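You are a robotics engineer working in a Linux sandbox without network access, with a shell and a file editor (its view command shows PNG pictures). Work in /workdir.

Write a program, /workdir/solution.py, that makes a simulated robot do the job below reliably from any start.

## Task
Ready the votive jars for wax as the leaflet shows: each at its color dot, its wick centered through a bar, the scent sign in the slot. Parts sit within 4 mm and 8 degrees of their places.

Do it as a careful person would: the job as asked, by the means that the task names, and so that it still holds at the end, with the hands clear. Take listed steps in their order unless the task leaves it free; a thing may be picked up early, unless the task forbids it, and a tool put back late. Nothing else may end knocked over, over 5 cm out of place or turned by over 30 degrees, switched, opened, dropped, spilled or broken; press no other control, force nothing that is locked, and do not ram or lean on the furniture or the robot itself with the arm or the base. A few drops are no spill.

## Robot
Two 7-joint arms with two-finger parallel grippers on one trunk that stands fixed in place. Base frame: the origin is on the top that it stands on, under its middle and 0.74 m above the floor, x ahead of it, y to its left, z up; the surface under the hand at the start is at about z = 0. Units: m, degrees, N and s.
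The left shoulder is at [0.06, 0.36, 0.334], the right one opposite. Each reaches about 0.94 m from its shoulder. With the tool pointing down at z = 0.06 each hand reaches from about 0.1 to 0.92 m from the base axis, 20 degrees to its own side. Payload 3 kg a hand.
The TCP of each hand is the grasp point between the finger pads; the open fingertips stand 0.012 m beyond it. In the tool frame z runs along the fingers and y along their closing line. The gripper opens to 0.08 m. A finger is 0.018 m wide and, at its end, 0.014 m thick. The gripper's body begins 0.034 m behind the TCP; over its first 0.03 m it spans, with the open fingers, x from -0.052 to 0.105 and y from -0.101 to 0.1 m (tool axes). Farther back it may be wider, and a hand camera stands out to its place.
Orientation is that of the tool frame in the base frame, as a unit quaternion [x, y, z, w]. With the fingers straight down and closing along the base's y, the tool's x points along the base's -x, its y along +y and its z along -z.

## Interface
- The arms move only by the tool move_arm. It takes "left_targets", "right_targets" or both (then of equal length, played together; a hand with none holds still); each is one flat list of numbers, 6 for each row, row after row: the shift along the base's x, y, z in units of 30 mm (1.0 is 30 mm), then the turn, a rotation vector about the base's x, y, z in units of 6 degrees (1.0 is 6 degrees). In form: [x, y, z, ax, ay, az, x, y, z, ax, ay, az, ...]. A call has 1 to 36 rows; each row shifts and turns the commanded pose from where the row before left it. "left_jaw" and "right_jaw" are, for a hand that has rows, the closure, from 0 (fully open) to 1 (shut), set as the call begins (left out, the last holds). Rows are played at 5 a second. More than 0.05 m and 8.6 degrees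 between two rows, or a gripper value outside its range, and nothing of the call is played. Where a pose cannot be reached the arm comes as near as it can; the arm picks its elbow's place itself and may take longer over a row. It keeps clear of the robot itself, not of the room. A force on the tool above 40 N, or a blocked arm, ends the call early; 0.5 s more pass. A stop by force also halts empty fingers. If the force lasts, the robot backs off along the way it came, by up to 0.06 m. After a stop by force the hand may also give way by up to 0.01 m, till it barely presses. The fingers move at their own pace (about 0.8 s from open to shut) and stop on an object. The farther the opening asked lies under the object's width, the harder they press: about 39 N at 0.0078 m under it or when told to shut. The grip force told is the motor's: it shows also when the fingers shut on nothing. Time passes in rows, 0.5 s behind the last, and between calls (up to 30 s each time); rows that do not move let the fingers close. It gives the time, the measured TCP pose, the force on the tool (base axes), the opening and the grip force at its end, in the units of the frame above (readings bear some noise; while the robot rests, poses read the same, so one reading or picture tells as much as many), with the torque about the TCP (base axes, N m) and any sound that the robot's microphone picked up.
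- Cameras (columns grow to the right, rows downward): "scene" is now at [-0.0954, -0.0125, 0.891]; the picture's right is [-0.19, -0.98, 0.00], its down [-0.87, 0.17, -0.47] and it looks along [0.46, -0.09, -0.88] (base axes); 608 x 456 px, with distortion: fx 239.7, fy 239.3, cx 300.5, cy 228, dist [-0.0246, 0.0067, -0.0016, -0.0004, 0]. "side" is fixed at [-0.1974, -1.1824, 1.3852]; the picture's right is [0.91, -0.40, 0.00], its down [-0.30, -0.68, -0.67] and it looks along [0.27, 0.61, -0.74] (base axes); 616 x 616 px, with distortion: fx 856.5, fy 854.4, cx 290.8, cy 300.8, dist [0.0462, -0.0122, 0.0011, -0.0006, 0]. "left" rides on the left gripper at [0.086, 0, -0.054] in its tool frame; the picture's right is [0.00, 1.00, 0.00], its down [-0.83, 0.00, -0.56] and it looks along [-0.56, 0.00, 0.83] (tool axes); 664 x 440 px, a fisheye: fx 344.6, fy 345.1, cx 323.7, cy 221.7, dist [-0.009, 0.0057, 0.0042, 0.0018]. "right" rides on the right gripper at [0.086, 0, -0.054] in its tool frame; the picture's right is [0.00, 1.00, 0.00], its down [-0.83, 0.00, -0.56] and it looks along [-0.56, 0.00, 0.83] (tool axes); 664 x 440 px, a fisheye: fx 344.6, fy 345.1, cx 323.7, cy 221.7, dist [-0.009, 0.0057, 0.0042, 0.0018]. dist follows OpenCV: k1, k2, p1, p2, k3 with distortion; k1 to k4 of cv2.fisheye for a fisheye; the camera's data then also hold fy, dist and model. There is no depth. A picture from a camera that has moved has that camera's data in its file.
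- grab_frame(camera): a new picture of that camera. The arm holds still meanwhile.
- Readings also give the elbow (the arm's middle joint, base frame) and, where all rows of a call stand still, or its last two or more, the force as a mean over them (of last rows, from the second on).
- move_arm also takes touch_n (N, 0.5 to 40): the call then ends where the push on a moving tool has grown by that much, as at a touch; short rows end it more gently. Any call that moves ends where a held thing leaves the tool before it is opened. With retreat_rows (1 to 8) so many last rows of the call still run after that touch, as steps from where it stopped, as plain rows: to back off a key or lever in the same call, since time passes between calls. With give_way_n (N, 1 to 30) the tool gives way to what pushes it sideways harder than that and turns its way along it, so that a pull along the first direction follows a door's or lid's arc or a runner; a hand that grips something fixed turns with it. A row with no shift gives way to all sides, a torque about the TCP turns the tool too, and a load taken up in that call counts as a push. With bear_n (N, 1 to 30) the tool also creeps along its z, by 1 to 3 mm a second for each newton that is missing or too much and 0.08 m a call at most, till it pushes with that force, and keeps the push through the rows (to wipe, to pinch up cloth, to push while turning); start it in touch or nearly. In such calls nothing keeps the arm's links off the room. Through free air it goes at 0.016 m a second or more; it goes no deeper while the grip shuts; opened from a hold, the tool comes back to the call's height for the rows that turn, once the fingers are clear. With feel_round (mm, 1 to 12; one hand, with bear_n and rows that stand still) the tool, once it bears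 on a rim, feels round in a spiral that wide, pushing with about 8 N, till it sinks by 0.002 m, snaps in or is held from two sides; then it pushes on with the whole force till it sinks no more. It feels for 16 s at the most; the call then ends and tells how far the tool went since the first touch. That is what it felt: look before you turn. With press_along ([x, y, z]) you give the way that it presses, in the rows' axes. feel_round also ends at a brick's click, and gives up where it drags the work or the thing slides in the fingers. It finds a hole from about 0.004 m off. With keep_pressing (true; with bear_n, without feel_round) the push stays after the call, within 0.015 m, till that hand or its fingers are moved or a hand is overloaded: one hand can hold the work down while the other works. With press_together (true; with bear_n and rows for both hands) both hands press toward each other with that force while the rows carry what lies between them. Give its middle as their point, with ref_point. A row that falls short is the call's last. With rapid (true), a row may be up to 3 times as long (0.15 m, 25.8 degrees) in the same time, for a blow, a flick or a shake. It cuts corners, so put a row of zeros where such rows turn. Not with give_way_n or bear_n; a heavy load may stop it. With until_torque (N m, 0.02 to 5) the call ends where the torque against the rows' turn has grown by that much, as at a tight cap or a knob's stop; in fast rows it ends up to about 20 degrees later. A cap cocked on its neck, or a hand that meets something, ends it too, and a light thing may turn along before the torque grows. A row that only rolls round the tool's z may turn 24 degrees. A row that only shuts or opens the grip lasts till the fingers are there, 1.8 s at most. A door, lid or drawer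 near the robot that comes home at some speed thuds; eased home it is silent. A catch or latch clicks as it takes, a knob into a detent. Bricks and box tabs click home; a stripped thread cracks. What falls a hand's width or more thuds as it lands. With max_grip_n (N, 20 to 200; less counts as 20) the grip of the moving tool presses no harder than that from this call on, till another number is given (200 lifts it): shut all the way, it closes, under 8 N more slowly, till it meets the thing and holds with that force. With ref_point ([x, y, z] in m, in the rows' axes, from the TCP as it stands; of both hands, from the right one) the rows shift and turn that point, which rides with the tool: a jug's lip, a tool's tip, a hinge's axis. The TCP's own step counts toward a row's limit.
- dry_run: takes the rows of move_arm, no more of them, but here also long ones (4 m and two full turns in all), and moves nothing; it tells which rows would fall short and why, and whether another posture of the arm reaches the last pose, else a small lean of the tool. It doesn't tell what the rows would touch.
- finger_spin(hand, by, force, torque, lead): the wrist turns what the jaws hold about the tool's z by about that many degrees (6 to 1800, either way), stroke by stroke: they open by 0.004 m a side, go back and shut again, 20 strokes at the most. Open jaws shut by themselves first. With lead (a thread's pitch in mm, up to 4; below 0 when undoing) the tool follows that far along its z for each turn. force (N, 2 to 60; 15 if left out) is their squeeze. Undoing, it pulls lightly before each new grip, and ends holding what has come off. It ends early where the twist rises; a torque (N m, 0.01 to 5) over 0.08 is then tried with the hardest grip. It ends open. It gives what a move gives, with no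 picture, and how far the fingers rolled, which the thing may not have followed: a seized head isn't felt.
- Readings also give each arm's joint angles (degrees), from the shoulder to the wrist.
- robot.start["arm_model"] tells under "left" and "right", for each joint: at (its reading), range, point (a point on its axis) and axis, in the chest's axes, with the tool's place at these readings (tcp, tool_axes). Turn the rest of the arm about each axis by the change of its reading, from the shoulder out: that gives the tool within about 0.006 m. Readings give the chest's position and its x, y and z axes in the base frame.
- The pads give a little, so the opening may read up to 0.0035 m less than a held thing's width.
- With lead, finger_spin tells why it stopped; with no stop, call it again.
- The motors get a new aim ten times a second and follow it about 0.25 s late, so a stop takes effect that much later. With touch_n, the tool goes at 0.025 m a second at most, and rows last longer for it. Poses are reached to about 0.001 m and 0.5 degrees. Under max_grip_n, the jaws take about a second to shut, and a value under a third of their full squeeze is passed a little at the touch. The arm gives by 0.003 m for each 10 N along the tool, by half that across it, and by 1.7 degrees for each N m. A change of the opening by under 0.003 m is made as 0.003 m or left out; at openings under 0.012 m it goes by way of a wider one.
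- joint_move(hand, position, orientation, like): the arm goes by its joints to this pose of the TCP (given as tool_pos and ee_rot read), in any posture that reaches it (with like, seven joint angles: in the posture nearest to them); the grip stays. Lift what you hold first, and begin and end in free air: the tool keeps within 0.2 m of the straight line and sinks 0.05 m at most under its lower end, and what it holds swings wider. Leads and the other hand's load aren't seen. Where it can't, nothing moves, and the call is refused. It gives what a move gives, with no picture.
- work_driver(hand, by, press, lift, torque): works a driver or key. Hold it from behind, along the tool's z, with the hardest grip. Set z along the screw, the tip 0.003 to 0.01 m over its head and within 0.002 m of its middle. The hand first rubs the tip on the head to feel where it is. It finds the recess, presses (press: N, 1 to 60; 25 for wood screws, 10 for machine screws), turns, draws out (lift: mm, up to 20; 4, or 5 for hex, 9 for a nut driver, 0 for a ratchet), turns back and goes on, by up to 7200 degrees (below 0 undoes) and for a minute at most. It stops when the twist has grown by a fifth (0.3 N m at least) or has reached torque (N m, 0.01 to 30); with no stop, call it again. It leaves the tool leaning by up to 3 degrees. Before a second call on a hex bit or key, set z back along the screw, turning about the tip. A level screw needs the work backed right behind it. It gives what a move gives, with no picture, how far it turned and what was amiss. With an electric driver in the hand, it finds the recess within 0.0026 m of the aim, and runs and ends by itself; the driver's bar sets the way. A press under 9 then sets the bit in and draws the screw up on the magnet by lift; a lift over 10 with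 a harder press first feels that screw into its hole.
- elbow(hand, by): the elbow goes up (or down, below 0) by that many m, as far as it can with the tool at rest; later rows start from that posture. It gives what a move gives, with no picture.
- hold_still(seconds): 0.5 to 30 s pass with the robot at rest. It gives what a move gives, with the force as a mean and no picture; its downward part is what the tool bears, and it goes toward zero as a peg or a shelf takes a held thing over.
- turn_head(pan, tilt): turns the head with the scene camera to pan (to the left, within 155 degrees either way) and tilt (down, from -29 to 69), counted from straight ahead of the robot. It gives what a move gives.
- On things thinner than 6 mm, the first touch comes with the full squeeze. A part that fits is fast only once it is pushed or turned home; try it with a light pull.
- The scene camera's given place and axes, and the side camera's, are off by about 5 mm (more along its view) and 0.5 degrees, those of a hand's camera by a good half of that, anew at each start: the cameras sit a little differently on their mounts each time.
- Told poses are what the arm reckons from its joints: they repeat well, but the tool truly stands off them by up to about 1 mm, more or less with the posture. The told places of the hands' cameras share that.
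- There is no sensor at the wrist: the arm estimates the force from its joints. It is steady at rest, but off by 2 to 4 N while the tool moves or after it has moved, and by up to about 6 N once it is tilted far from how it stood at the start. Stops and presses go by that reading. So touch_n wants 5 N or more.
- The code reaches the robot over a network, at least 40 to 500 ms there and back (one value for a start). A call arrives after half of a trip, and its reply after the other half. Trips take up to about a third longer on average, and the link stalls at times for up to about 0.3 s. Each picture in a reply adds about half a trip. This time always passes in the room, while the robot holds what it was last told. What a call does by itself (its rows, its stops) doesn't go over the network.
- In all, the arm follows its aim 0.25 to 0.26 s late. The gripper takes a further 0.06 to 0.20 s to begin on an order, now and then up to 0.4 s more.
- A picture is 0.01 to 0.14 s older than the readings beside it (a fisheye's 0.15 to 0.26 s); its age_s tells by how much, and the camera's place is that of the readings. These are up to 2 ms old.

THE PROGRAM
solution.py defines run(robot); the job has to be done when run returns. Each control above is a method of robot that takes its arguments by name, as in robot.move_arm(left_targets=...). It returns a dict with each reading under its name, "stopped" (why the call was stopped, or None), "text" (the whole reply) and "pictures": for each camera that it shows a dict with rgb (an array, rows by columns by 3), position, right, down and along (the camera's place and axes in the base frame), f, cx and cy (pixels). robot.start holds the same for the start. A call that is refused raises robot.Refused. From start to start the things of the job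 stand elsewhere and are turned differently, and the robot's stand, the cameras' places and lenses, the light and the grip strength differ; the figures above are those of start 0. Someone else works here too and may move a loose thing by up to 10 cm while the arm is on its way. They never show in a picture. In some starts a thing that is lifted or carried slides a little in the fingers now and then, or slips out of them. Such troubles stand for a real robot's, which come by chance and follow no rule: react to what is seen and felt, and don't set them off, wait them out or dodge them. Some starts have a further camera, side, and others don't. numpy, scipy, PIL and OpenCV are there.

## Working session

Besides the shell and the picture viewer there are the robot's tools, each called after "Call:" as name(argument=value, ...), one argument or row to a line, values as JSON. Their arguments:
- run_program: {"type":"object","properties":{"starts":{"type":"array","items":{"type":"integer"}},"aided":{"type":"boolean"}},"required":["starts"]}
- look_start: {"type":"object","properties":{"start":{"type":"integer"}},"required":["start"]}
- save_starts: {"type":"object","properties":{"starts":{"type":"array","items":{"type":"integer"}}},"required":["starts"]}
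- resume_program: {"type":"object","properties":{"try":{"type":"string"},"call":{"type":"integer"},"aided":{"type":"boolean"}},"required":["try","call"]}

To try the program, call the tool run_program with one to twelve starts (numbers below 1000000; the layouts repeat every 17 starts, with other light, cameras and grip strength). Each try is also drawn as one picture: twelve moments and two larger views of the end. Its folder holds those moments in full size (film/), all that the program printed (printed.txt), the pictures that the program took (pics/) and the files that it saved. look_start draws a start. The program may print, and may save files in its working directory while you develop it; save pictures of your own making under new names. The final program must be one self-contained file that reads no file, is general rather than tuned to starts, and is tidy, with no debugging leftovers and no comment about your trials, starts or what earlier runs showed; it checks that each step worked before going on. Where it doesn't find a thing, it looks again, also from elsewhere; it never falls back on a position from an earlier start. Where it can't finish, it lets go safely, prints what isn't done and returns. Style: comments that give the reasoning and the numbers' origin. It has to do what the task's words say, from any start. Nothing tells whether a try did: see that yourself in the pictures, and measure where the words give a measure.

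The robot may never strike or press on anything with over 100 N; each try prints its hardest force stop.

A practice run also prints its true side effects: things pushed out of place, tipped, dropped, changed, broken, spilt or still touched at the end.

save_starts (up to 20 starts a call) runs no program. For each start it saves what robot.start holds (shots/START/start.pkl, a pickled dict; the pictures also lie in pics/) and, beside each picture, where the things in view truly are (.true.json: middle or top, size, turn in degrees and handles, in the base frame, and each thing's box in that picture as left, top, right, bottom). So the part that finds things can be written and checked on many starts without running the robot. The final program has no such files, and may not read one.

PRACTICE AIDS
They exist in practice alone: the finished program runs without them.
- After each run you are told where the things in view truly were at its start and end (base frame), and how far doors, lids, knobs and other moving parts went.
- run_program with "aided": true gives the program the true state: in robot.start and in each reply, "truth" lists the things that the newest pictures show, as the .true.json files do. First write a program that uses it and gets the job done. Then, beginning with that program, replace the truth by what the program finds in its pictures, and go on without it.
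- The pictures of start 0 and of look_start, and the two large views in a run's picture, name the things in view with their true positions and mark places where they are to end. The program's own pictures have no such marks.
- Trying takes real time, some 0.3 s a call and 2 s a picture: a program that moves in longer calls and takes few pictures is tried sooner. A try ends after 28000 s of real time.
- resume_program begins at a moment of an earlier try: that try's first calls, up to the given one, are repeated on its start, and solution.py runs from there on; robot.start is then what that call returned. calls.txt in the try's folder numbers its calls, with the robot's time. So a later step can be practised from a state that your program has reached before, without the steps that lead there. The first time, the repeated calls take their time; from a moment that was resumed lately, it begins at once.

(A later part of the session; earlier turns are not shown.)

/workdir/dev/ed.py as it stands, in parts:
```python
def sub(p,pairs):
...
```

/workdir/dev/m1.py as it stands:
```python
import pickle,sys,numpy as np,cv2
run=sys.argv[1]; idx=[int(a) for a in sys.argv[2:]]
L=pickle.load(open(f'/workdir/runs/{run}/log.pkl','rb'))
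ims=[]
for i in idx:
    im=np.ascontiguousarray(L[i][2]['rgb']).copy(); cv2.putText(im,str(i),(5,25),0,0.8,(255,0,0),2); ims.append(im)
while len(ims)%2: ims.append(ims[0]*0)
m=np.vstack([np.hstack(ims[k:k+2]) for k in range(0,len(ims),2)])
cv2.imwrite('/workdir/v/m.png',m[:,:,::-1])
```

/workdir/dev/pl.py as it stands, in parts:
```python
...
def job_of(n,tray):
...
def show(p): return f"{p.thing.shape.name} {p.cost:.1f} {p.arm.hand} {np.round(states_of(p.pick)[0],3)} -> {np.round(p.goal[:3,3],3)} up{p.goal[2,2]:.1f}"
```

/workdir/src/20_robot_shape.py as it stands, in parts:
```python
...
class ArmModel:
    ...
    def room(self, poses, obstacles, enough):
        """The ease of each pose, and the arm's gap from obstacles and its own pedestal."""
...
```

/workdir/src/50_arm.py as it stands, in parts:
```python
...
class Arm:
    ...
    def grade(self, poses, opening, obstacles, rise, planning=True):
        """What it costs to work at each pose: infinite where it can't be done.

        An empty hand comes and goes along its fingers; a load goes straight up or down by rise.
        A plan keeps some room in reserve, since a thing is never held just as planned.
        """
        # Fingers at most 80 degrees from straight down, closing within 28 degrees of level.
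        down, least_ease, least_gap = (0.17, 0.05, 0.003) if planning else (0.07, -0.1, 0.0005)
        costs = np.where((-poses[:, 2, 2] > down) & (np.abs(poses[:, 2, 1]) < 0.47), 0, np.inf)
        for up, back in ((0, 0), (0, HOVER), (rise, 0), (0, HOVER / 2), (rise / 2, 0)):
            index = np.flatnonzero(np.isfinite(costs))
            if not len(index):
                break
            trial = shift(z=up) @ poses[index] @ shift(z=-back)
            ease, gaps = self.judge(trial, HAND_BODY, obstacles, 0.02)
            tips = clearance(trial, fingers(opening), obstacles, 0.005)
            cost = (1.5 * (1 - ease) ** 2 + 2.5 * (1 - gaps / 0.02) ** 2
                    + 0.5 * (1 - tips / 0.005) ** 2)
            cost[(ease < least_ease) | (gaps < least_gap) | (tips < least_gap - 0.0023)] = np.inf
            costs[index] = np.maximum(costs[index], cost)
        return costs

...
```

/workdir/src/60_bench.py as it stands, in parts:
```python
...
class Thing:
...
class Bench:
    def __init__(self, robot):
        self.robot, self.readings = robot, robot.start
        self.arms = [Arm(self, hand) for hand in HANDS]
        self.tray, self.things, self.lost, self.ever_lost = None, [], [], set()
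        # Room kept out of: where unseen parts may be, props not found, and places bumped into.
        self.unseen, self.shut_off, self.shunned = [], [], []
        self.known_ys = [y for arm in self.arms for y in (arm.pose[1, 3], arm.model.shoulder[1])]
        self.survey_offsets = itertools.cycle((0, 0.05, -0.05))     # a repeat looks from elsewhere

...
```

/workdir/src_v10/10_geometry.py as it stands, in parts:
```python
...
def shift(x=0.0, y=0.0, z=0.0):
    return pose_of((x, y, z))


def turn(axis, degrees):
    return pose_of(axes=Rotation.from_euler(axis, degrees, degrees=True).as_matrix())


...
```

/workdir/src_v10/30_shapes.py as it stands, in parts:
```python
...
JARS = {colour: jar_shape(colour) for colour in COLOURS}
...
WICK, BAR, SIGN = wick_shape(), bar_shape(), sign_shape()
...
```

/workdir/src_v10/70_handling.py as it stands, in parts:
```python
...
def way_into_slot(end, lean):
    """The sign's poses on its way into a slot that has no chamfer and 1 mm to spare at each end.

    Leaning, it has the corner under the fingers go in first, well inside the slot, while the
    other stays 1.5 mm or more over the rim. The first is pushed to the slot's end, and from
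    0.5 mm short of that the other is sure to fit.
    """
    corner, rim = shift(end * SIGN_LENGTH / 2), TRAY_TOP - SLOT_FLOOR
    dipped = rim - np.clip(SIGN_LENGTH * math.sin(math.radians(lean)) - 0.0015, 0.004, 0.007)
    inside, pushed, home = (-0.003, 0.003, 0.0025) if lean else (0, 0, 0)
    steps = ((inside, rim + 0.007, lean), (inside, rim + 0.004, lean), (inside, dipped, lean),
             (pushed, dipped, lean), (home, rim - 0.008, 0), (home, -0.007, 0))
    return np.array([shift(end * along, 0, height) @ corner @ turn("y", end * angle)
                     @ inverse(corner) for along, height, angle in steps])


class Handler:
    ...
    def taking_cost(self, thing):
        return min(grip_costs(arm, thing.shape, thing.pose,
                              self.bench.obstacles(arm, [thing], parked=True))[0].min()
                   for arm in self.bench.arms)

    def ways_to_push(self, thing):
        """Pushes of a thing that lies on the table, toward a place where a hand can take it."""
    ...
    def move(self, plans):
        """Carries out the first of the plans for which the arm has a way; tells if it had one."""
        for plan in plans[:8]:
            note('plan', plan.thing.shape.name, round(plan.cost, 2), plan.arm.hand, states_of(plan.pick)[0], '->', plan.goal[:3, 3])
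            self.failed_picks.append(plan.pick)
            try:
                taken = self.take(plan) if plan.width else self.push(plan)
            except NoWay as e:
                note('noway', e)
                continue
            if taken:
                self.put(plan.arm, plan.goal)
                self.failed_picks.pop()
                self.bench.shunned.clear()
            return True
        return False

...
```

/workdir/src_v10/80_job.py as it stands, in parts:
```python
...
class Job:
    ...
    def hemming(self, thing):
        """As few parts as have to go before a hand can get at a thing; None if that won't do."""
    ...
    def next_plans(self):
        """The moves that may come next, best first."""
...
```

```bash
cd /workdir/dev; grep -v "unwind" ../runs/051_start217/notes.txt | awk '/plan sign/{f=1} f' | cut -c1-170 | head -120
```

```text
[331 p69 500s cpu75] plan sign 3.16 left [ 0.4568 -0.2252 0.0718 -88.8425 15.0717 0.6602] -> [0.4072 0.0299 0.01 ]
[340 p70 517s cpu75] refit sign err[ 0.1 0.2 -0. ] y0.3 t1/0 s0.96c1.00n52 
[343 p71 521s cpu76] refit sign err[ 0.5 0.1 -0. ] y0.0 t1/0 s0.96c1.00n46 
[344 p71 524s cpu76] held [-0. -0. 0.3 -0. -0.1 -0. ] 0.0042
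[348 p72 528s cpu76] load sign err[ 0.5 0.4 -0.4] y0.1 t1/1 s1.00c1.00n38 [ 0.1 0.3 0. 0. 0.1 -0. ] 0.0042
[353 p73 534s cpu76] TRUE slide scent sign [-0.5 -1.8 -3.2] tilt 4 at [0.415 0.027 0.059]
[353 p73 534s cpu76] load sign err[0.8 1.8 2.7] y-0.0 t0/4 s1.00c0.96n38 [-0.1 0.1 0.2 -0. -0.3 0. ] 0.0042
[353 p73 534s cpu76] tray s0.99c0.63n91 [ 0.4 -0.1 -0.1]
[353 p73 534s cpu76] lean 10 1.0 0.010273131065120785
[354 p73 536s cpu76] down [-0.1 0.6 14.6] None [1.6, -0.7, -0.5]
[355 p73 537s cpu76] down [ 0.1 -0.3 10.4] None [1.5, -0.9, 0.1]
[356 p73 539s cpu76] down [ 0.1 -0.5 7.4] stopped in row 5 (le [1.0, -2.3, 1.3]
[358 p73 541s cpu76] down [-0.2 0. 13.6] None [1.7, -0.7, -1.6]
[359 p73 542s cpu76] down [-0.2 -0.1 11.3] None [2.0, -1.9, -0.1]
[360 p73 544s cpu76] down [-0.1 -0.3 7.3] stopped in row 5 (le [1.4, -0.1, 0.5]
[362 p73 545s cpu76] down [ 0.6 -0.1 14.1] None [2.2, -0.4, -1.8]
[363 p73 546s cpu76] down [-0.4 0. 11.4] None [2.4, -0.9, -0.8]
[364 p73 548s cpu76] down [-0.3 -0.4 7.3] stopped in row 5 (le [0.4, -0.6, 0.8]
[366 p73 550s cpu76] down [-0.1 0. 14.2] None [2.0, -1.5, -1.0]
[367 p73 551s cpu76] down [-0.1 -0.1 11.6] None [2.1, -0.8, 0.5]
[368 p73 553s cpu76] down [ 0.1 -0.5 7.3] stopped in row 5 (le [1.1, -0.3, 1.6]
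[370 p73 555s cpu76] down [ 0.5 -0.2 14.2] None [1.4, -0.9, -1.4]
[371 p73 556s cpu76] down [-0.5 0. 11.1] None [1.6, -1.7, 0.3]
[372 p73 557s cpu76] down [ 0.1 -0.4 7.4] stopped in row 5 (le [0.7, -1.0, 1.1]
[374 p73 559s cpu76] down [-0.4 -0.2 13.6] None [1.2, -0.9, -1.3]
[375 p73 560s cpu76] down [ 0.1 -0.1 11.4] None [1.3, -0.9, -0.3]
[376 p73 562s cpu76] down [ 0.8 -0.2 7.3] stopped in row 5 (le [1.4, -0.7, 1.2]
[378 p73 564s cpu76] down [-0.5 -0.2 14.2] None [2.6, -0.1, -1.0]
[379 p73 565s cpu76] down [-0. 0.7 10.3] None [1.3, -1.3, -0.4]
[380 p73 567s cpu76] down [ 0.2 -0.8 7.3] stopped in row 5 (le [1.8, -0.7, 1.5]
[382 p73 568s cpu76] down [-0.5 -1. 14. ] None [2.0, -0.7, -0.7]
[383 p73 570s cpu76] down [ 0.1 0.7 11.1] None [1.3, -1.1, 0.1]
[384 p73 571s cpu76] down [0.5 0.3 7.3] stopped in row 5 (le [1.3, -0.6, 0.3]
[386 p73 574s cpu76] down [-0.3 -0.8 13.3] None [2.5, -0.6, -1.9]
[387 p73 574s cpu76] down [-0.2 0. 11.7] None [2.8, -0.3, -1.0]
[388 p73 576s cpu76] down [ 0.3 -0.2 7.3] stopped in row 5 (le [2.1, -1.4, 1.0]
[395 p74 582s cpu77] load sign err[0.1 2. 1.8] y0.4 t0/4 s0.92c0.76n38 [-0.1 -0. 0.1 0. -0.2 -0.1] 0.0042
[395 p74 582s cpu77] tray s0.99c0.78n79 [0.4 0.1 0.2]
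[395 p74 582s cpu77] lean 10 1.0 0.010513860536447133
[396 p74 584s cpu77] down [ 1.1 -0.3 13.7] None [2.8, 0.1, -0.5]
[397 p74 585s cpu77] down [ 0.2 -0.1 11.1] None [2.2, -1.0, -0.2]
[398 p74 587s cpu77] down [ 0.3 -0.2 6.8] stopped in row 5 (le [2.0, -0.9, 0.9]
[400 p74 588s cpu77] down [-0.1 -0.2 13.9] None [1.1, -0.9, -0.7]
[401 p74 590s cpu77] down [ 0.5 0.5 10.9] None [2.5, -0.1, 0.0]
[402 p74 591s cpu77] down [0.6 0.2 6.7] stopped in row 5 (le [1.7, -1.2, 1.2]
[404 p74 593s cpu77] down [ 0.2 0.4 13.4] None [2.8, -0.4, -1.1]
[405 p74 594s cpu77] down [-0.8 -0.2 11.7] None [2.0, -1.5, -1.0]
[406 p74 596s cpu77] down [-0.2 -0.6 6.6] stopped in row 5 (le [0.9, -1.0, 0.6]
[408 p74 598s cpu77] down [ 0.1 0.4 13.5] None [1.8, -1.0, -1.1]
[409 p74 599s cpu77] down [-0. -0.3 11.3] None [1.8, -1.1, 0.0]
[410 p74 601s cpu77] down [ 0.4 -0.5 6.8] stopped in row 6 (le [1.7, -0.7, 1.3]
[412 p74 603s cpu77] down [ 0.2 -0.1 13.9] None [2.5, -1.2, -0.6]
[413 p74 604s cpu77] down [ 0.1 0.9 11.3] None [2.3, -1.1, 0.2]
[414 p74 606s cpu77] down [0.4 0.2 6.6] stopped in row 5 (le [2.9, -1.2, 1.3]
[416 p74 607s cpu77] down [ 0.1 0.1 14.1] None [0.4, -1.1, -0.7]
[417 p74 608s cpu77] down [ 0.1 0.2 11.4] None [1.8, -1.2, 0.0]
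[418 p74 610s cpu77] down [ 0.5 -0.3 6.6] stopped in row 6 (le [1.5, -2.1, 1.0]
[420 p74 612s cpu77] down [ 0.4 -0.1 13.8] None [2.8, -0.2, -0.8]
[421 p74 613s cpu77] down [-0.3 -0.3 11.1] None [1.5, -0.9, 0.2]
[422 p74 615s cpu77] down [-0.2 0.3 6.6] stopped in row 6 (le [2.2, 0.0, 1.0]
[424 p74 617s cpu77] down [-0.7 -0.2 14.6] None [1.4, -0.7, -0.6]
[425 p74 618s cpu77] down [ 0.4 -0.4 11. ] None [2.8, -1.7, 0.0]
[426 p74 620s cpu77] down [ 0.6 -0.4 6.6] stopped in row 5 (le [2.0, -1.3, 1.9]
[428 p74 622s cpu77] down [-0.2 -1. 14.5] None [2.3, -1.4, -1.0]
[429 p74 623s cpu77] down [-0. 0.3 11.2] None [2.1, -2.0, 1.3]
[430 p74 625s cpu77] down [ 0.3 -0.2 6.5] stopped in row 6 (le [1.2, -1.0, 1.1]
[437 p75 630s cpu77] load sign err[0.4 1.2 2.1] y-0.0 t0/4 s1.00c0.83n38 [ 0. 0. -0.1 -0. 0.2 0.1] 0.0042
[437 p75 630s cpu77] tray s1.00c0.64n91 [ 0.4 0.1 -0.1]
[437 p75 630s cpu77] lean 10 1.0 0.01030230402563019
[438 p75 632s cpu77] down [-0.1 0.4 13.9] None [2.9, -0.8, 0.3]
[439 p75 634s cpu77] down [-0.1 -0.1 11.3] None [2.4, -0.9, 1.1]
[440 p75 635s cpu77] down [ 0.1 -0.4 6.8] stopped in row 5 (le [2.2, -0.7, 1.4]
[442 p75 637s cpu77] down [-0.5 -0.3 13.9] None [1.8, -0.7, -1.7]
[443 p75 638s cpu77] down [ 0.6 0.2 11.1] None [1.8, -1.1, -0.3]
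[444 p75 640s cpu77] down [-0.1 0.3 6.5] stopped in row 5 (le [1.6, 0.2, 1.2]
[446 p75 642s cpu77] down [-0.2 0.6 14.2] None [1.7, -0.4, -1.8]
[447 p75 643s cpu77] down [ 0.5 -0.3 11. ] None [1.3, 0.3, 0.9]
[448 p75 645s cpu77] down [ 0.2 -0.6 6.9] stopped in row 5 (le [2.5, -0.3, 1.4]
[450 p75 647s cpu77] down [-0.3 -0. 14.6] None [2.3, -0.7, -1.0]
[451 p75 648s cpu77] down [ 0. -0. 11.] None [0.8, -1.5, 1.9]
[452 p75 650s cpu77] down [ 0.1 -0.1 6.7] stopped in row 6 (le [2.1, -0.2, 1.8]
[454 p75 652s cpu77] down [ 0.4 0.2 14.1] None [2.5, 0.1, -1.2]
[455 p75 653s cpu77] down [-0.1 -0.1 11.1] None [1.5, -0.7, -0.4]
[456 p75 654s cpu77] down [ 0. -0.5 6.9] stopped in row 6 (le [2.0, -0.5, 0.9]
[458 p75 656s cpu77] down [-0.7 0.1 13.6] None [1.8, -0.8, -0.5]
[459 p75 657s cpu77] down [ 0.5 0.2 11.6] None [1.7, -2.1, 0.7]
[460 p75 659s cpu77] down [ 0.5 -0.3 6.8] stopped in row 6 (le [1.2, -0.6, 1.6]
[462 p75 661s cpu77] down [-0.2 -0.6 13.9] None [3.6, 0.0, -0.9]
[463 p75 662s cpu77] down [ 0.1 0.3 11.6] None [1.3, -1.2, 0.3]
[464 p75 664s cpu77] down [0.4 0.2 6.6] stopped in row 5 (le [1.5, -1.6, 1.8]
[466 p75 666s cpu77] down [-0.2 -0.3 13.9] None [0.7, -1.3, -1.5]
[467 p75 667s cpu77] down [ 0.6 0.2 11.7] None [1.3, -0.1, 0.9]
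[468 p75 669s cpu77] down [ 0.3 -0.3 6.7] stopped in row 6 (le [1.9, -1.1, 1.4]
[470 p75 671s cpu77] down [-0.3 -0.1 13.8] None [3.0, -0.3, 0.0]
[471 p75 672s cpu77] down [ 0. -0. 11.2] None [3.2, -0.9, 0.4]
[472 p75 674s cpu77] down [ 0.4 -0. 6.7] stopped in row 5 (le [1.8, -0.4, 1.5]
[479 p76 679s cpu78] load sign err[0.4 1.2 1.8] y0.1 t0/4 s1.00c0.80n38 [-0. -0. -0.1 -0. 0.1 0. ] 0.0042
[479 p76 679s cpu78] tray s1.00c0.65n91 [ 0.5 -0.2 -0. ]
[479 p76 679s cpu78] lean 10 1.0 0.010311888743841705
[480 p76 681s cpu78] down [ 0.3 -0.2 14.1] None [2.5, -0.8, -0.4]
[481 p76 682s cpu78] down [-0.3 -0.5 11.2] None [2.4, -0.6, 1.0]
[482 p76 684s cpu78] down [-0.4 0.7 -0.5] None [2.0, -1.3, 0.8]
[483 p76 686s cpu78] down [-0.5 2.5 -0.8] None [2.4, 6.5, 0.0]
[483 p76 686s cpu78] shortfall -2.5
[484 p76 688s cpu78] down [ 0.1 -2.1 12.5] None [1.8, 0.6, -1.7]
[485 p76 690s cpu78] down [ 0.7 -2.1 6.6] stopped in row 6 (le [2.8, -0.2, 0.9]
[489 p77 694s cpu78] tray s0.84c0.84n88 [0.4 0.1 0.3]
[489 p77 694s cpu78] refit sign err[-1.1 -0.1 -0. ] y0.0 t0/0 s1.00c0.81n52 
[493 p78 697s cpu78] tray s1.00c0.89n107 [0. 0.1 0.2]
[497 p79 702s cpu79] tray s1.00c0.68n69 [ 0.3 -0.2 -0. ]
[503 p80 712s cpu79] tray s1.00c0.97n80 [0.1 0.3 0.1]
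[503 p80 712s cpu79] refit amber jar err[-0.1 -0.5 -0. ] t0/0 s0.83c0.08n209 
[503 p80 712s cpu80] refit green jar err[ 0.2 0.2 -0. ] t0/0 s0.83c0.40n213 
[503 p80 712s cpu80] refit blue jar err[-0.6 -0.7 -0. ] t0/0 s0.86c0.37n161 
[503 p80 712s cpu80] refit wick err[-0.3 0.2 -0. ] t0/0 s0.93c0.55n57 
[503 p80 712s cpu80] refit wick err[-0.6 0.3 -0. ] t2/0 s0.78c0.33n49 
[503 p80 712s cpu80] refit wick err[-0.7 -0.3 -0. ] t0/0 s0.86c0.22n44 
[503 p80 712s cpu80] refit bar err[-0.7 -0.3 -0. ] y-0.4 t0/0 s0.97c0.92n170 
[503 p80 712s cpu80] refit bar err[-0.3 0.1 -0. ] y-0.2 t0/0 s0.97c0.85n190 
[503 p80 712s cpu80] refit bar err[-0.6 -0.4 -0. ] y-0.0 t0/0 s0.96c0.80n157 
```

```bash
cd /workdir/dev; python3 - <<'EOF'
from ed import sub
sub('70_handling.py',[("(-0.003, 0.003, 0.0025) if lean","(-0.005, 0.003, 0.0025) if lean")])
EOF
bash build.sh; cat sum.py
```

```text
# compact summary of run folders
import sys,re,glob
for d in sys.argv[1:]:
    for f in sorted(glob.glob(f'/workdir/runs/{d}*/notes.txt'),key=lambda f:int(re.search(r'start(\d+)',f).group(1))):
        L=open(f).read().splitlines(); print('==',f.split('/')[-2],'plans',sum(' plan ' in l for l in L))
        for l in L:
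            bad=any(k in l for k in ('RECONSIDER','TROUBLE','noway','UNSURE','END','TRUE')) or ('SLID' in l and 'load2' not in l)
            m=re.search(r'err\[([^\]]*)\]',l)
            if m and max(abs(float(x)) for x in m.group(1).split())>3: bad=True
            if bad: print('  ',re.sub(r' cpu\d+','',l)[:150])
```

Call:
run_program(
  starts=[216,233,231,222,219,220],
  aided=true,
)

```text
start 216: the program ran to its end; ended at 615 s after 410 calls; force stops 0; side effects: none; picture: runs/053_start216/film.png
truly, at the start (base frame, m): amber votive jar middle [0.285, 0.526, 0.031], turned 2.0 degrees; tabbed wick middle [0.22, 0.068, 0.045], turned -110.0 degrees; wick bar middle [0.332, 0.069, 0.007], turned 5.0 degrees; green votive jar middle [0.375, 0.553, 0.031], turned 69.0 degrees; tabbed wick middle [0.142, 0.057, 0.045], turned -91.0 degrees; wick bar middle [0.351, -0.026, 0.007], turned -24.0 degrees; blue votive jar middle [0.165, 0.523, 0.031], turned 14.0 degrees; tabbed wick middle [0.157, -0.056, 0.045], turned -56.0 degrees; wick bar middle [0.455, -0.061, 0.007], turned 156.0 degrees; scent sign middle [0.54, 0.018, 0.038], turned -105.0 degrees; sign block middle [0.54, 0.018, 0.013], turned -105.0 degrees; scent oil tin middle [0.699, -0.22, 0.055], turned 0.0 degrees; leaflet middle [0.588, 0.308, 0.133], turned -82.0 degrees
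truly, at the end (base frame, m): amber votive jar middle [0.35, 0.38, 0.041], turned 2.0 degrees; tabbed wick middle [0.35, 0.281, 0.063], turned -86.0 degrees; wick bar middle [0.35, 0.28, 0.075], turned 180.0 degrees; green votive jar middle [0.35, 0.28, 0.041], turned 46.0 degrees; tabbed wick middle [0.349, 0.38, 0.063], turned -68.0 degrees; wick bar middle [0.35, 0.38, 0.075], turned 0.0 degrees; blue votive jar middle [0.35, 0.179, 0.041], turned -47.0 degrees; tabbed wick middle [0.35, 0.18, 0.063], turned -53.0 degrees; wick bar middle [0.35, 0.18, 0.075], turned 180.0 degrees; scent sign middle [0.408, 0.279, 0.04], turned -90.0 degrees

start 233: the program ran to its end; ended at 647 s after 408 calls; force stops 0; side effects: none; picture: runs/053_start233/film.png
truly, at the start (base frame, m): amber votive jar middle [0.285, 0.526, 0.031], turned 2.0 degrees; tabbed wick middle [0.22, 0.068, 0.045], turned -110.0 degrees; wick bar middle [0.332, 0.069, 0.007], turned 5.0 degrees; green votive jar middle [0.375, 0.553, 0.031], turned 69.0 degrees; tabbed wick middle [0.142, 0.057, 0.045], turned -91.0 degrees; wick bar middle [0.351, -0.026, 0.007], turned -24.0 degrees; blue votive jar middle [0.165, 0.523, 0.031], turned 14.0 degrees; tabbed wick middle [0.157, -0.056, 0.045], turned -56.0 degrees; wick bar middle [0.455, -0.061, 0.007], turned 156.0 degrees; scent sign middle [0.54, 0.018, 0.038], turned -105.0 degrees; sign block middle [0.54, 0.018, 0.013], turned -105.0 degrees; leaflet middle [0.588, 0.308, 0.133], turned -82.0 degrees; soy wax box middle [0.689, 0.78, 0.07], turned -84.0 degrees; scent oil tin middle [0.699, -0.22, 0.055], turned 0.0 degrees
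truly, at the end (base frame, m): amber votive jar middle [0.349, 0.381, 0.041], turned 3.0 degrees; tabbed wick middle [0.349, 0.281, 0.063], turned -84.0 degrees; wick bar middle [0.349, 0.38, 0.075], turned 180.0 degrees; green votive jar middle [0.349, 0.28, 0.041], turned 69.0 degrees; tabbed wick middle [0.348, 0.38, 0.063], turned 128.0 degrees; wick bar middle [0.35, 0.28, 0.075], turned 0.0 degrees; blue votive jar middle [0.349, 0.18, 0.041], turned -46.0 degrees; tabbed wick middle [0.349, 0.18, 0.063], turned -53.0 degrees; wick bar middle [0.349, 0.18, 0.075], turned -180.0 degrees; scent sign middle [0.407, 0.279, 0.04], turned -90.0 degrees

start 231: the program ran to its end; ended at 653 s after 389 calls; force stops 0; side effects: none; picture: runs/053_start231/film.png
truly, at the start (base frame, m): amber votive jar middle [0.24, 0.4, 0.031], turned 22.0 degrees; tabbed wick middle [0.23, -0.012, 0.045], turned -125.0 degrees; wick bar middle [0.354, 0.008, 0.009], turned 13.0 degrees; green votive jar middle [0.392, 0.569, 0.031], turned -20.0 degrees; tabbed wick middle [0.13, 0.01, 0.045], turned -63.0 degrees; wick bar middle [0.326, -0.054, 0.007], turned -19.0 degrees; blue votive jar middle [0.199, 0.578, 0.031], turned 115.0 degrees; tabbed wick middle [0.241, -0.153, 0.045], turned -61.0 degrees; wick bar middle [0.444, -0.214, 0.007], turned 19.0 degrees; scent sign middle [0.466, -0.095, 0.038], turned -111.0 degrees; leaflet middle [0.573, 0.264, 0.133], turned -99.0 degrees; sign block middle [0.466, -0.095, 0.013], turned -111.0 degrees; soy wax box middle [0.689, 0.68, 0.07], turned -84.0 degrees; scent oil tin middle [0.699, -0.32, 0.055], turned 0.0 degrees
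truly, at the end (base frame, m): amber votive jar middle [0.349, 0.28, 0.041], turned 23.0 degrees; tabbed wick middle [0.35, 0.18, 0.063], turned -127.0 degrees; wick bar middle [0.348, 0.08, 0.075], turned 180.0 degrees; green votive jar middle [0.349, 0.18, 0.041], turned -65.0 degrees; tabbed wick middle [0.348, 0.28, 0.063], turned -64.0 degrees; wick bar middle [0.349, 0.28, 0.075], turned 0.0 degrees; blue votive jar middle [0.349, 0.08, 0.041], turned 40.0 degrees; tabbed wick middle [0.349, 0.08, 0.063], turned -50.0 degrees; wick bar middle [0.349, 0.181, 0.075], turned 180.0 degrees; scent sign middle [0.407, 0.181, 0.04], turned -90.0 degrees
Trying again, since no way was found to put the bar on the blue jar.

start 222: the program ran to its end; ended at 634 s after 441 calls; force stops 0; side effects: none; picture: runs/053_start222/film.png
truly, at the start (base frame, m): amber votive jar middle [0.169, -0.034, 0.031], turned 176.0 degrees; tabbed wick middle [0.183, -0.389, 0.045], turned -88.0 degrees; wick bar middle [0.484, -0.375, 0.007], turned 22.0 degrees; green votive jar middle [0.515, 0.101, 0.031], turned 23.0 degrees; tabbed wick middle [0.381, -0.517, 0.045], turned -88.0 degrees; wick bar middle [0.324, -0.464, 0.007], turned 14.0 degrees; blue votive jar middle [0.106, 0.154, 0.031], turned 42.0 degrees; tabbed wick middle [0.221, -0.458, 0.045], turned -86.0 degrees; wick bar middle [0.565, -0.509, 0.007], turned -80.0 degrees; scent sign middle [0.462, -0.492, 0.038], turned -82.0 degrees; leaflet middle [0.645, -0.22, 0.133], turned -91.0 degrees; sign block middle [0.462, -0.492, 0.013], turned -82.0 degrees; soy wax box middle [0.689, 0.28, 0.07], turned -84.0 degrees
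truly, at the end (base frame, m): amber votive jar middle [0.349, -0.12, 0.041], turned 176.0 degrees; tabbed wick middle [0.349, -0.32, 0.063], turned -87.0 degrees; wick bar middle [0.35, -0.22, 0.075], turned 0.0 degrees; green votive jar middle [0.35, -0.22, 0.041], turned 23.0 degrees; tabbed wick middle [0.35, -0.221, 0.063], turned -97.0 degrees; wick bar middle [0.349, -0.12, 0.075], turned 0.0 degrees; blue votive jar middle [0.349, -0.32, 0.041], turned -76.0 degrees; tabbed wick middle [0.349, -0.121, 0.063], turned -117.0 degrees; wick bar middle [0.349, -0.319, 0.075], turned 0.0 degrees; scent sign middle [0.407, -0.221, 0.04], turned -90.0 degrees
Trying again, since the right hand ended 333 mm and 11 degrees off its goal (stopped in row 9 (right hand): the held thing left the tool; the commanded pose is now the measured one).

start 219: the program ran to its end; ended at 532 s after 388 calls; force stops 0; side effects: none; picture: runs/053_start219/film.png
truly, at the start (base frame, m): amber votive jar middle [0.285, 0.231, 0.031], turned 94.0 degrees; tabbed wick middle [0.19, -0.201, 0.045], turned -124.0 degrees; wick bar middle [0.485, -0.119, 0.007], turned -83.0 degrees; green votive jar middle [0.442, 0.226, 0.031], turned 53.0 degrees; tabbed wick middle [0.329, -0.348, 0.045], turned -111.0 degrees; wick bar middle [0.4, -0.331, 0.007], turned -23.0 degrees; blue votive jar middle [0.293, 0.375, 0.031], turned 179.0 degrees; tabbed wick middle [0.298, -0.273, 0.045], turned -116.0 degrees; wick bar middle [0.297, -0.437, 0.007], turned -108.0 degrees; scent sign middle [0.506, -0.304, 0.038], turned -116.0 degrees; leaflet middle [0.64, -0.017, 0.133], turned -88.0 degrees; sign block middle [0.506, -0.304, 0.013], turned -116.0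 degrees; scent oil tin middle [0.699, -0.52, 0.055], turned 0.0 degrees
truly, at the end (base frame, m): amber votive jar middle [0.349, 0.08, 0.041], turned 138.0 degrees; tabbed wick middle [0.349, 0.08, 0.063], turned -127.0 degrees; wick bar middle [0.35, 0.079, 0.075], turned 0.0 degrees; green votive jar middle [0.349, -0.02, 0.041], turned 54.0 degrees; tabbed wick middle [0.35, -0.021, 0.063], turned 142.0 degrees; wick bar middle [0.349, -0.121, 0.075], turned 180.0 degrees; blue votive jar middle [0.349, -0.12, 0.041], turned 163.0 degrees; tabbed wick middle [0.349, -0.12, 0.063], turned -112.0 degrees; wick bar middle [0.349, -0.021, 0.075], turned 180.0 degrees; scent sign middle [0.408, -0.019, 0.04], turned -90.0 degrees

start 220: the program ran to its end; ended at 664 s after 469 calls; force stops 0; side effects: none; picture: runs/053_start220/film.png
truly, at the start (base frame, m): amber votive jar middle [0.231, 0.1, 0.031], turned 168.0 degrees; tabbed wick middle [0.142, -0.209, 0.045], turned -113.0 degrees; wick bar middle [0.457, -0.302, 0.007], turned 37.0 degrees; green votive jar middle [0.324, 0.308, 0.031], turned 121.0 degrees; tabbed wick middle [0.372, -0.321, 0.045], turned -79.0 degrees; wick bar middle [0.396, -0.401, 0.007], turned 24.0 degrees; blue votive jar middle [0.134, 0.193, 0.031], turned -36.0 degrees; tabbed wick middle [0.168, -0.283, 0.045], turned -109.0 degrees; wick bar middle [0.342, -0.494, 0.007], turned 54.0 degrees; scent sign middle [0.554, -0.206, 0.038], turned -107.0 degrees; leaflet middle [0.59, 0.084, 0.133], turned -84.0 degrees; sign block middle [0.554, -0.206, 0.013], turned -107.0 degrees; scent oil tin middle [0.699, -0.57, 0.055], turned 0.0 degrees
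truly, at the end (base frame, m): amber votive jar middle [0.349, 0.03, 0.041], turned 167.0 degrees; tabbed wick middle [0.349, -0.169, 0.063], turned -139.0 degrees; wick bar middle [0.35, -0.07, 0.075], turned 0.0 degrees; green votive jar middle [0.349, -0.07, 0.041], turned 147.0 degrees; tabbed wick middle [0.35, -0.07, 0.063], turned -71.0 degrees; wick bar middle [0.35, -0.17, 0.075], turned 0.0 degrees; blue votive jar middle [0.349, -0.17, 0.041], turned -35.0 degrees; tabbed wick middle [0.35, 0.03, 0.063], turned -111.0 degrees; wick bar middle [0.35, 0.03, 0.075], turned 0.0 degrees; scent sign middle [0.408, -0.071, 0.04], turned -90.0 degrees
Trying again, since the left hand ended 112 mm and 8 degrees off its goal (stopped in row 5 (left hand): the held thing left the tool; the commanded pose is now the measured one).
```

```bash
cd /workdir/dev; python3 sum.py 053; grep -h calibrated ../runs/053*/notes.txt | cut -c1-120; grep -v "unwind\| down \| tray " ../runs/053_start231/notes.txt | grep " bar \|TROUBLE\|later" | cut -c1-150
```

```text
== 053_start216 plans 11
   [66 p12 109s] refit green jar err[-54.3 82.9 -0. ] t0/0 s0.00c0.00n108 GONE
   [83 p16 130s] refit green jar err[-54.3 82.9 -0. ] t0/0 s0.04c0.01n474 GONE
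   [405 p79 603s] END []
== 053_start219 plans 11
   [386 p79 528s] END []
== 053_start220 plans 13
   [106 p21 148s] refit green jar err[-31.9 51.8 -0. ] t0/0 s0.04c-0.04n108 GONE
   [126 p25 171s] refit green jar err[-31.9 51.8 -0. ] t0/0 s0.03c-0.03n460 GONE
   [165 p31 228s] noway the right arm would fall short of the blue jar
   [251 p47 350s] TROUBLE the left hand ended 112 mm and 8 degrees off its goal (stopped in row 5 (left hand): the held thing left the tool; the commande
   [269 p51 377s] refit wick err[45. 7. -0.] t0/0 s0.06c-0.04n192 GONE
   [350 p68 502s] TRUE slide wick bar [ 0.1 -1.1 -2. ] tilt 4 at [ 0.349 -0.17 0.118]
   [350 p68 502s] load bar err[0.1 0.5 0.9] y-0.1 t4/4 s0.96c0.97n48 SLID [ 0.5 -0.1 0.3 -0.1 -3.7 0.1] 0.0173
   [467 p91 660s] END []
== 053_start222 plans 11
   [143 p28 205s] TROUBLE the right hand ended 333 mm and 11 degrees off its goal (stopped in row 9 (right hand): the held thing left the tool; the comma
   [165 p32 230s] refit blue jar err[ 34.5 -43.2 -0. ] t0/0 s0.11c-0.04n474 GONE
   [436 p85 625s] END []
== 053_start231 plans 10
   [289 p61 487s] TROUBLE no way was found to put the bar on the blue jar
   [318 p68 540s] load bar err[-0. 0.2 0.9] y0.4 t5/5 s0.98c0.94n52 SLID [ 0.5 0.1 -0.7 0.1 4.6 -0.3] 0.0171
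   [387 p81 647s] END []
== 053_start233 plans 11
   [268 p53 433s] refit bar err[-64.3 6.6 -0. ] y1.0 t0/0 s0.09c-0.09n58 GONE
   [285 p57 459s] refit bar err[-64.3 6.6 -0. ] y1.0 t0/0 s0.11c-0.10n267 GONE
   [402 p78 636s] END []
[35 p5 42s cpu6] calibrated right s1.00c0.95n622 [ 0.5 -7.1 2.7 -0.1 -0.1 0.2]
[61 p11 74s cpu7] calibrated left s1.00c0.97n918 [ 2.1 -2.6 -0.7 -0.3 -0.1 0.1]
[40 p7 41s cpu6] calibrated right s1.00c0.97n1319 [ 0.7 0.2 -1.4 -0.1 0.3 0.2]
[78 p15 82s cpu8] calibrated left s1.00c0.95n1254 [ 2.8 0.3 -0.4 0.1 0.3 -0. ]
[41 p7 42s cpu6] calibrated right s0.99c0.98n1329 [-1.9 -1.6 1.1 0. 0.2 0.5]
[78 p15 84s cpu8] calibrated left s1.00c0.98n1214 [ 1.6 -5. -1.5 -0.2 -0.2 -0.2]
[41 p7 45s cpu6] calibrated right s1.00c0.97n1273 [ 2.2 2.1 -6.6 -0.3 0.3 -0.2]
[78 p15 87s cpu8] calibrated left s0.99c0.97n951 [ 3.4 -0.7 -2. -0.1 -0. -0.3]
[43 p7 57s cpu6] calibrated right s1.00c0.95n1070 [-2.5 1. 0.8 -0.2 0.1 -0. ]
[78 p15 102s cpu8] calibrated left s1.00c0.99n1298 [-2.3 -0.6 -6.1 -0.3 0.3 0.1]
[35 p5 49s cpu6] calibrated right s1.00c0.99n591 [ 0.9 0.9 -2.6 0.1 0.2 -0. ]
[61 p11 83s cpu8] calibrated left s1.00c0.93n924 [-0.6 -3. -6.5 -0.1 0.3 -0. ]
[78 p15 102s cpu27] found bar err[ 0.4 0. -0. ] y-0.2 t0/0 s0.96c0.65n404
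[78 p15 102s cpu27] found bar err[ 0.2 -1.3 -2. ] y0.3 t0/11 s0.84c0.66n393
[78 p15 102s cpu27] found bar err[-0.4 0.2 -0. ] y-0.1 t0/0 s0.77c0.66n368
[164 p34 277s cpu59] refit bar err[ 0.6 0.9 -0. ] y-0.3 t0/0 s1.00c1.00n68 
[164 p34 277s cpu59] refit bar err[ 0.7 0.9 -2. ] y-0.4 t0/11 s0.75c0.85n56 
[164 p34 277s cpu59] refit bar err[ 0.1 0.5 -0. ] y-0.5 t0/0 s0.93c0.67n69 
[187 p39 317s cpu65] refit bar err[ 0.1 -0.1 -0. ] y-1.0 t0/0 s0.89c0.98n36 
[187 p39 317s cpu65] refit bar err[ 1.5 -0.4 -2. ] y0.0 t0/11 s0.89c0.81n63 
[210 p44 356s cpu68] refit bar err[ 0.9 0.8 -0. ] y-0.4 t0/0 s1.00c0.80n49 
[242 p51 406s cpu71] plan bar 0.8 left [ 0.3537 -0.0626 0.0183 -19.4274 14.7943 -0.0219] -> [0.3487 0.2804 0.068 ]
[247 p52 415s cpu72] refit bar err[ 0.6 1.2 -0. ] y-0.3 t0/0 s1.00c0.99n58 
[247 p52 415s cpu72] refit bar err[ 0.2 0.7 -2. ] y-0.0 t0/11 s0.66c0.96n68 
[250 p53 419s cpu72] refit bar err[ 0.6 1. -0. ] y-0.3 t0/0 s1.00c1.00n58 
[254 p54 425s cpu72] load bar err[0.4 0.6 0.1] y0.3 t0/0 s0.96c0.93n46 [ 0.1 0.1 -0.3 0.1 0.3 -0.4] 0.0171
[258 p55 432s cpu73] load bar err[-0.6 0.1 0.3] y0.1 t0/0 s0.93c0.91n46 [ 0.3 0. -0.2 -0. -0.1 -0. ] 0.0171
[265 p56 446s cpu73] refit bar err[-0.4 0.2 -0. ] y-0.1 t0/0 s0.96c1.00n52 
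[265 p56 446s cpu73] plan bar 0.94 left [ 0.4171 -0.2226 0.0181 -161.4521 15.0889 -0.055 ] -> [0.3488 0.1804 0.068 ]
[270 p57 454s cpu74] refit bar err[-0.6 0.8 -0. ] y-0.3 t0/0 s1.00c1.00n58 
[273 p58 459s cpu74] refit bar err[-0.5 0.5 -0. ] y-0.3 t0/0 s0.98c0.99n58 
[277 p59 464s cpu74] load bar err[-0.3 1. 0.9] y-0.5 t0/0 s1.00c0.99n46 [ 0.2 0.1 -0.3 -0. 0.2 0.1] 0.0171
[282 p60 475s cpu75] load bar err[0.3 0.6 1. ] y-0.3 t0/0 s1.00c0.93n46 [-0.1 0. 0.1 -0. -0.1 -0.1] 0.0171
[289 p61 487s cpu75] refit bar err[-0.6 -0.1 -0. ] y-0.0 t0/0 s1.00c1.00n56 
[289 p61 487s cpu83] TROUBLE no way was found to put the bar on the blue jar
[306 p65 522s cpu85] refit bar err[-0.7 -0. -0. ] y-0.0 t0/0 s0.98c0.93n160 
[306 p65 522s cpu85] refit bar err[ 0. -0.9 -2. ] y-0.0 t0/11 s0.85c0.82n246 
[306 p65 522s cpu86] plan bar 1.79 left [ 0.3143 -0.0021 0.0171 -166.9479 30.1502 -0.1492] -> [0.3489 0.0804 0.068 ]
[311 p66 529s cpu86] refit bar err[ 0.3 -0.9 -2. ] y0.0 t0/11 s0.95c1.00n58 
[314 p67 533s cpu86] refit bar err[-0.1 -1.2 -2. ] y-0.0 t0/11 s0.91c0.98n58 
[318 p68 540s cpu86] load bar err[-0. 0.2 0.9] y0.4 t5/5 s0.98c0.94n52 SLID [ 0.5 0.1 -0.7 0.1 4.6 -0.3] 0.0171
[322 p69 547s cpu87] load bar err[-0.1 0.8 -0.1] y-0.1 t0/0 s1.00c0.95n52 [ 0. 0. 0.1 -0. 0.1 -0. ] 0.0171
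[329 p70 560s cpu87] refit bar err[-0. 0.8 -0. ] y-0.3 t0/0 s1.00c0.92n52 
[345 p73 580s cpu88] refit bar err[-0.4 0.1 -0. ] y-0.1 t0/0 s0.91c0.90n193 
[345 p73 580s cpu88] refit bar err[-0.6 -0.2 -0. ] y0.0 t0/0 s0.96c0.87n157 
[345 p73 580s cpu88] refit bar err[-0.3 0.6 -0. ] y-0.3 t0/0 s0.95c0.67n130 
[387 p81 647s cpu92] refit bar err[-0.7 0.1 -0. ] y-0.3 t0/0 s0.92c0.96n118 
[387 p81 647s cpu92] refit bar err[-0.6 -0.2 -0. ] y-0.1 t0/0 s0.90c0.94n187 
[387 p81 647s cpu92] refit bar err[-0.7 0.8 -0. ] y-0.3 t0/0 s0.96c0.94n187 
```

```bash
cd /workdir/dev; cat pl.py | head -60; python3 m1.py 053_start231 66 67 68 64
```

```text
# offline planning harness from a saved start's truth
from off import *
import json
class Fake:
    Refused=type('R',(Exception,),{})
    def __init__(s,n): s.start=pickle.load(open(f'/workdir/shots/{n}/start.pkl','rb'))
KEYS={'tabbed':WICK,'wick bar':BAR,'scent sign':SIGN,'sign block':BLOCK,'scent oil':TIN,'soy':WAX_BOX,**{c:JARS[c] for c in COLOURS}}
def job_of(n,tray):
    job=Job(Fake(n)); b=job.bench; T={}
    for f in glob.glob(f'/workdir/shots/{n}/pics/*.true.json'):
        j=json.load(open(f)); j=j if isinstance(j,list) else j.get('things',j)
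        for t in j: T[t['name'],tuple(t['centre'])]=t
    b.tray=Thing(TRAY,shift(*tray)); b.things=[b.tray]
    for t in T.values():
        if t['name']=='leaflet': b.things.append(Thing(LEAFLET,shift(*t['centre'][:2])@turn('z',t['yaw']+90)@shift(-0.0965)))
        for k,s in KEYS.items():
            if t['name'].startswith(k) and t['tilt']<20:
                b.things.append(Thing(s,shift(*t['centre'])@turn('z',t['yaw'])@shift(*-np.array((0,0,0.007) if s is BAR else s.middle))))
                if s.grips: b.known_ys.append(t['centre'][1])
    for a in b.arms:
        ang=[0,-20,0,105,0,85,0]; a.parked_solids=[]
        P=a.parking_pose; post=a.model.posture(P[None])
        a.parked_solids=placed(HAND_BODY+fingers(0),P)+[capsule(c,c+(0,0,1e-3),r) for c,r in zip(post['centres'][0],post['radii'])]+[capsule(a.model.shoulder-(0,0,.07),a.model.shoulder,0.09)]
        a.pose=P
    y=RECESS_SPACING*np.array([1,0,-1]); seats=[]
    for c,yy in zip(COLOURS,y):
        jar=b.tray.pose@shift(0,yy,RECESS_FLOOR)
        seats+=[Seat(c,JARS[c],jar,0),Seat('w'+c,WICK,jar@shift(z=JAR_FLOOR),1),Seat('b'+c,BAR,jar@shift(z=JAR_HEIGHT-BAR_NOTCH),2)]
    job.seats=sorted(seats+[Seat('s',SIGN,b.tray.pose@shift(SLOT_X,0,SLOT_FLOOR)@SIGN_FACING,3)],key=lambda s:s.stage)
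    return job
def show(p): return f"{p.thing.shape.name} {p.cost:.1f} {p.arm.hand} {np.round(states_of(p.pick)[0],3)} -> {np.round(p.goal[:3,3],3)} up{p.goal[2,2]:.1f}"
```

View /workdir/v/m.png

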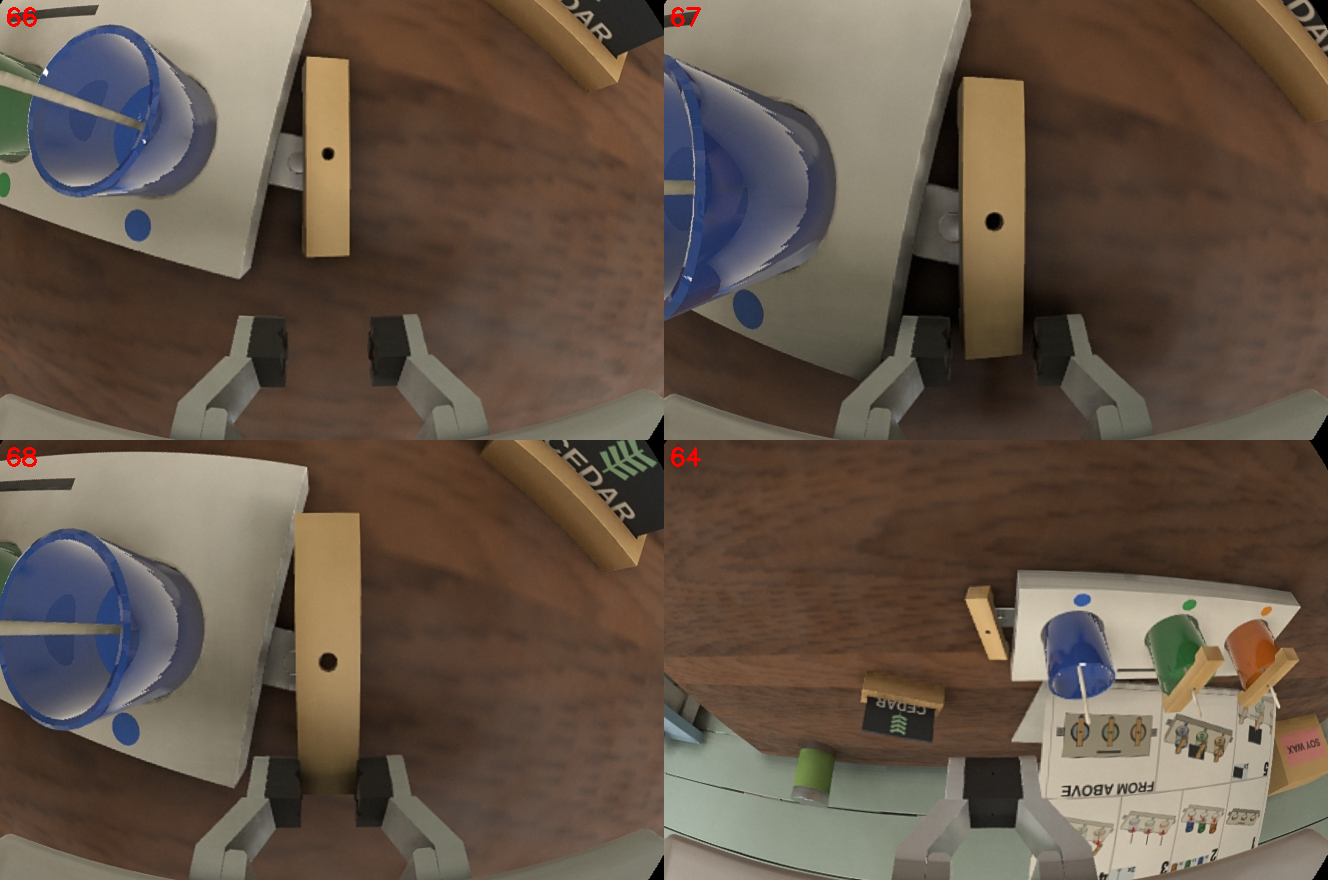

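```bash
cd /workdir/dev; cat > r7.py <<'EOF'
from pl import *
for dy in (-0.002,-0.001,0,0.001,0.002,0.003):
    job=job_of(10,(0.3494,0.18)); b=job.bench
    b.things=[t for t in b.things if t.shape not in (*JARS.values(),WICK,BAR)]
    b.things+=[Thing(s.shape,s.pose) for s in job.seats[:8]]
    bar=Thing(BAR,shift(0.354,0.008+dy)@turn('z',13)); b.things.append(bar)
    t0=time.time(); P=job.next_plans()
    print(dy,len(P),[show(p)+f' w{p.width}' for p in P[:2]],'take',round(job.handler.taking_cost(bar),2),'push',len(job.handler.ways_to_push(bar)),'hem',job.hemming(bar) and [t.shape.name for t in job.hemming(bar)],round(time.time()-t0,1))
EOF
python3 r7.py
```

```text
-0.002 2 ['bar 1.7 left [   0.314   -0.003    0.017 -167.      30.      -0.   ] -> [0.349 0.08  0.068] up1.0 w0.018', 'bar 2.5 left [   0.313   -0.004    0.02  -167.      30.      -0.   ] -> [0.349 0.08  0.068] up1.0 w0.018'] take 0.39 push 0 hem [] 6.0
-0.001 2 ['bar 1.8 left [   0.314   -0.002    0.017 -167.      30.      -0.   ] -> [0.349 0.08  0.068] up1.0 w0.018', 'bar 2.6 left [   0.313   -0.003    0.02  -167.      30.      -0.   ] -> [0.349 0.08  0.068] up1.0 w0.018'] take 0.49 push 0 hem [] 5.7
0 2 ['bar 2.8 left [   0.313   -0.002    0.02  -167.      30.      -0.   ] -> [0.349 0.08  0.068] up1.0 w0.018', 'bar 4.9 left [   0.31    -0.002    0.018 -167.      45.      -0.   ] -> [0.349 0.08  0.068] up1.0 w0.018'] take 0.64 push 0 hem [] 5.4
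0.001 0 [] take inf push 0 hem None 27.1
0.002 0 [] take inf push 0 hem None 27.5
0.003 0 [] take inf push 0 hem None 25.8
```

```bash
cd /workdir/dev; python3 - <<'EOF'
from ed import sub
sub('50_arm.py',[
("""        A plan keeps some room in reserve, since a thing is never held just as planned.
        \"\"\"
        # Fingers at most 80 degrees from straight down, closing within 28 degrees of level.
        down, least_ease, least_gap = (0.17, 0.05, 0.003) if planning else (0.07, -0.1, 0.0005)
""","""        A plan keeps some room in reserve, since a thing is never held just as planned, unless
        the job is stuck for want of that room.
        \"\"\"
        # Fingers at most 80 degrees from straight down, closing within 28 degrees of level.
        reserve = planning and not self.bench.is_stuck
        down, least_ease, least_gap = (0.17, 0.05, 0.003) if reserve else (0.07, -0.1, 0.0005)
""")])
sub('60_bench.py',[
("""        self.survey_offsets = ""","""        self.is_stuck = False       # no way was found for the next move
        self.survey_offsets = """)])
sub('70_handling.py',[
("""                self.bench.shunned.clear()
""","""                self.bench.shunned.clear()
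                self.bench.is_stuck = False
""")])
sub('80_job.py',[
("""            bench.shunned.clear()
""","""            bench.shunned.clear()
            bench.is_stuck = True
""")])
EOF
sed -i 's/b.things.append(bar)/b.things.append(bar); b.is_stuck=True/; s/(-0.002,-0.001,0,0.001,0.002,0.003)/(-0.001,0.001,0.002,0.003,0.004)/' r7.py; python3 r7.py
```

```text
-0.001 4 ['bar 1.8 left [   0.314   -0.002    0.017 -167.      30.      -0.   ] -> [0.349 0.08  0.068] up1.0 w0.018', 'bar 2.2 left [   0.324    0.       0.017 -167.      30.      -0.   ] -> [0.349 0.08  0.068] up1.0 w0.018'] take 0.49 push 0 hem [] 6.5
0.001 4 ['bar 2.2 left [   0.314   -0.       0.017 -167.      30.      -0.   ] -> [0.349 0.08  0.068] up1.0 w0.018', 'bar 2.9 left [   0.313   -0.001    0.02  -167.      30.      -0.   ] -> [0.349 0.08  0.068] up1.0 w0.018'] take 0.79 push 0 hem [] 6.0
0.002 4 ['bar 2.2 left [   0.314    0.001    0.017 -167.      30.      -0.   ] -> [0.349 0.08  0.068] up1.0 w0.018', 'bar 3.0 left [   0.313    0.       0.02  -167.      30.      -0.   ] -> [0.349 0.08  0.068] up1.0 w0.018'] take 0.86 push 0 hem [] 5.9
0.003 3 ['bar 3.2 left [   0.313    0.001    0.02  -167.      30.      -0.   ] -> [0.349 0.08  0.068] up1.0 w0.018', 'bar 4.4 right [   0.313    0.001    0.02  -167.      30.      -0.   ] -> [0.349 0.08  0.068] up1.0 w0.018'] take 1.1 push 0 hem [] 5.7
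0.004 0 [] take inf push 0 hem None 27.2
```

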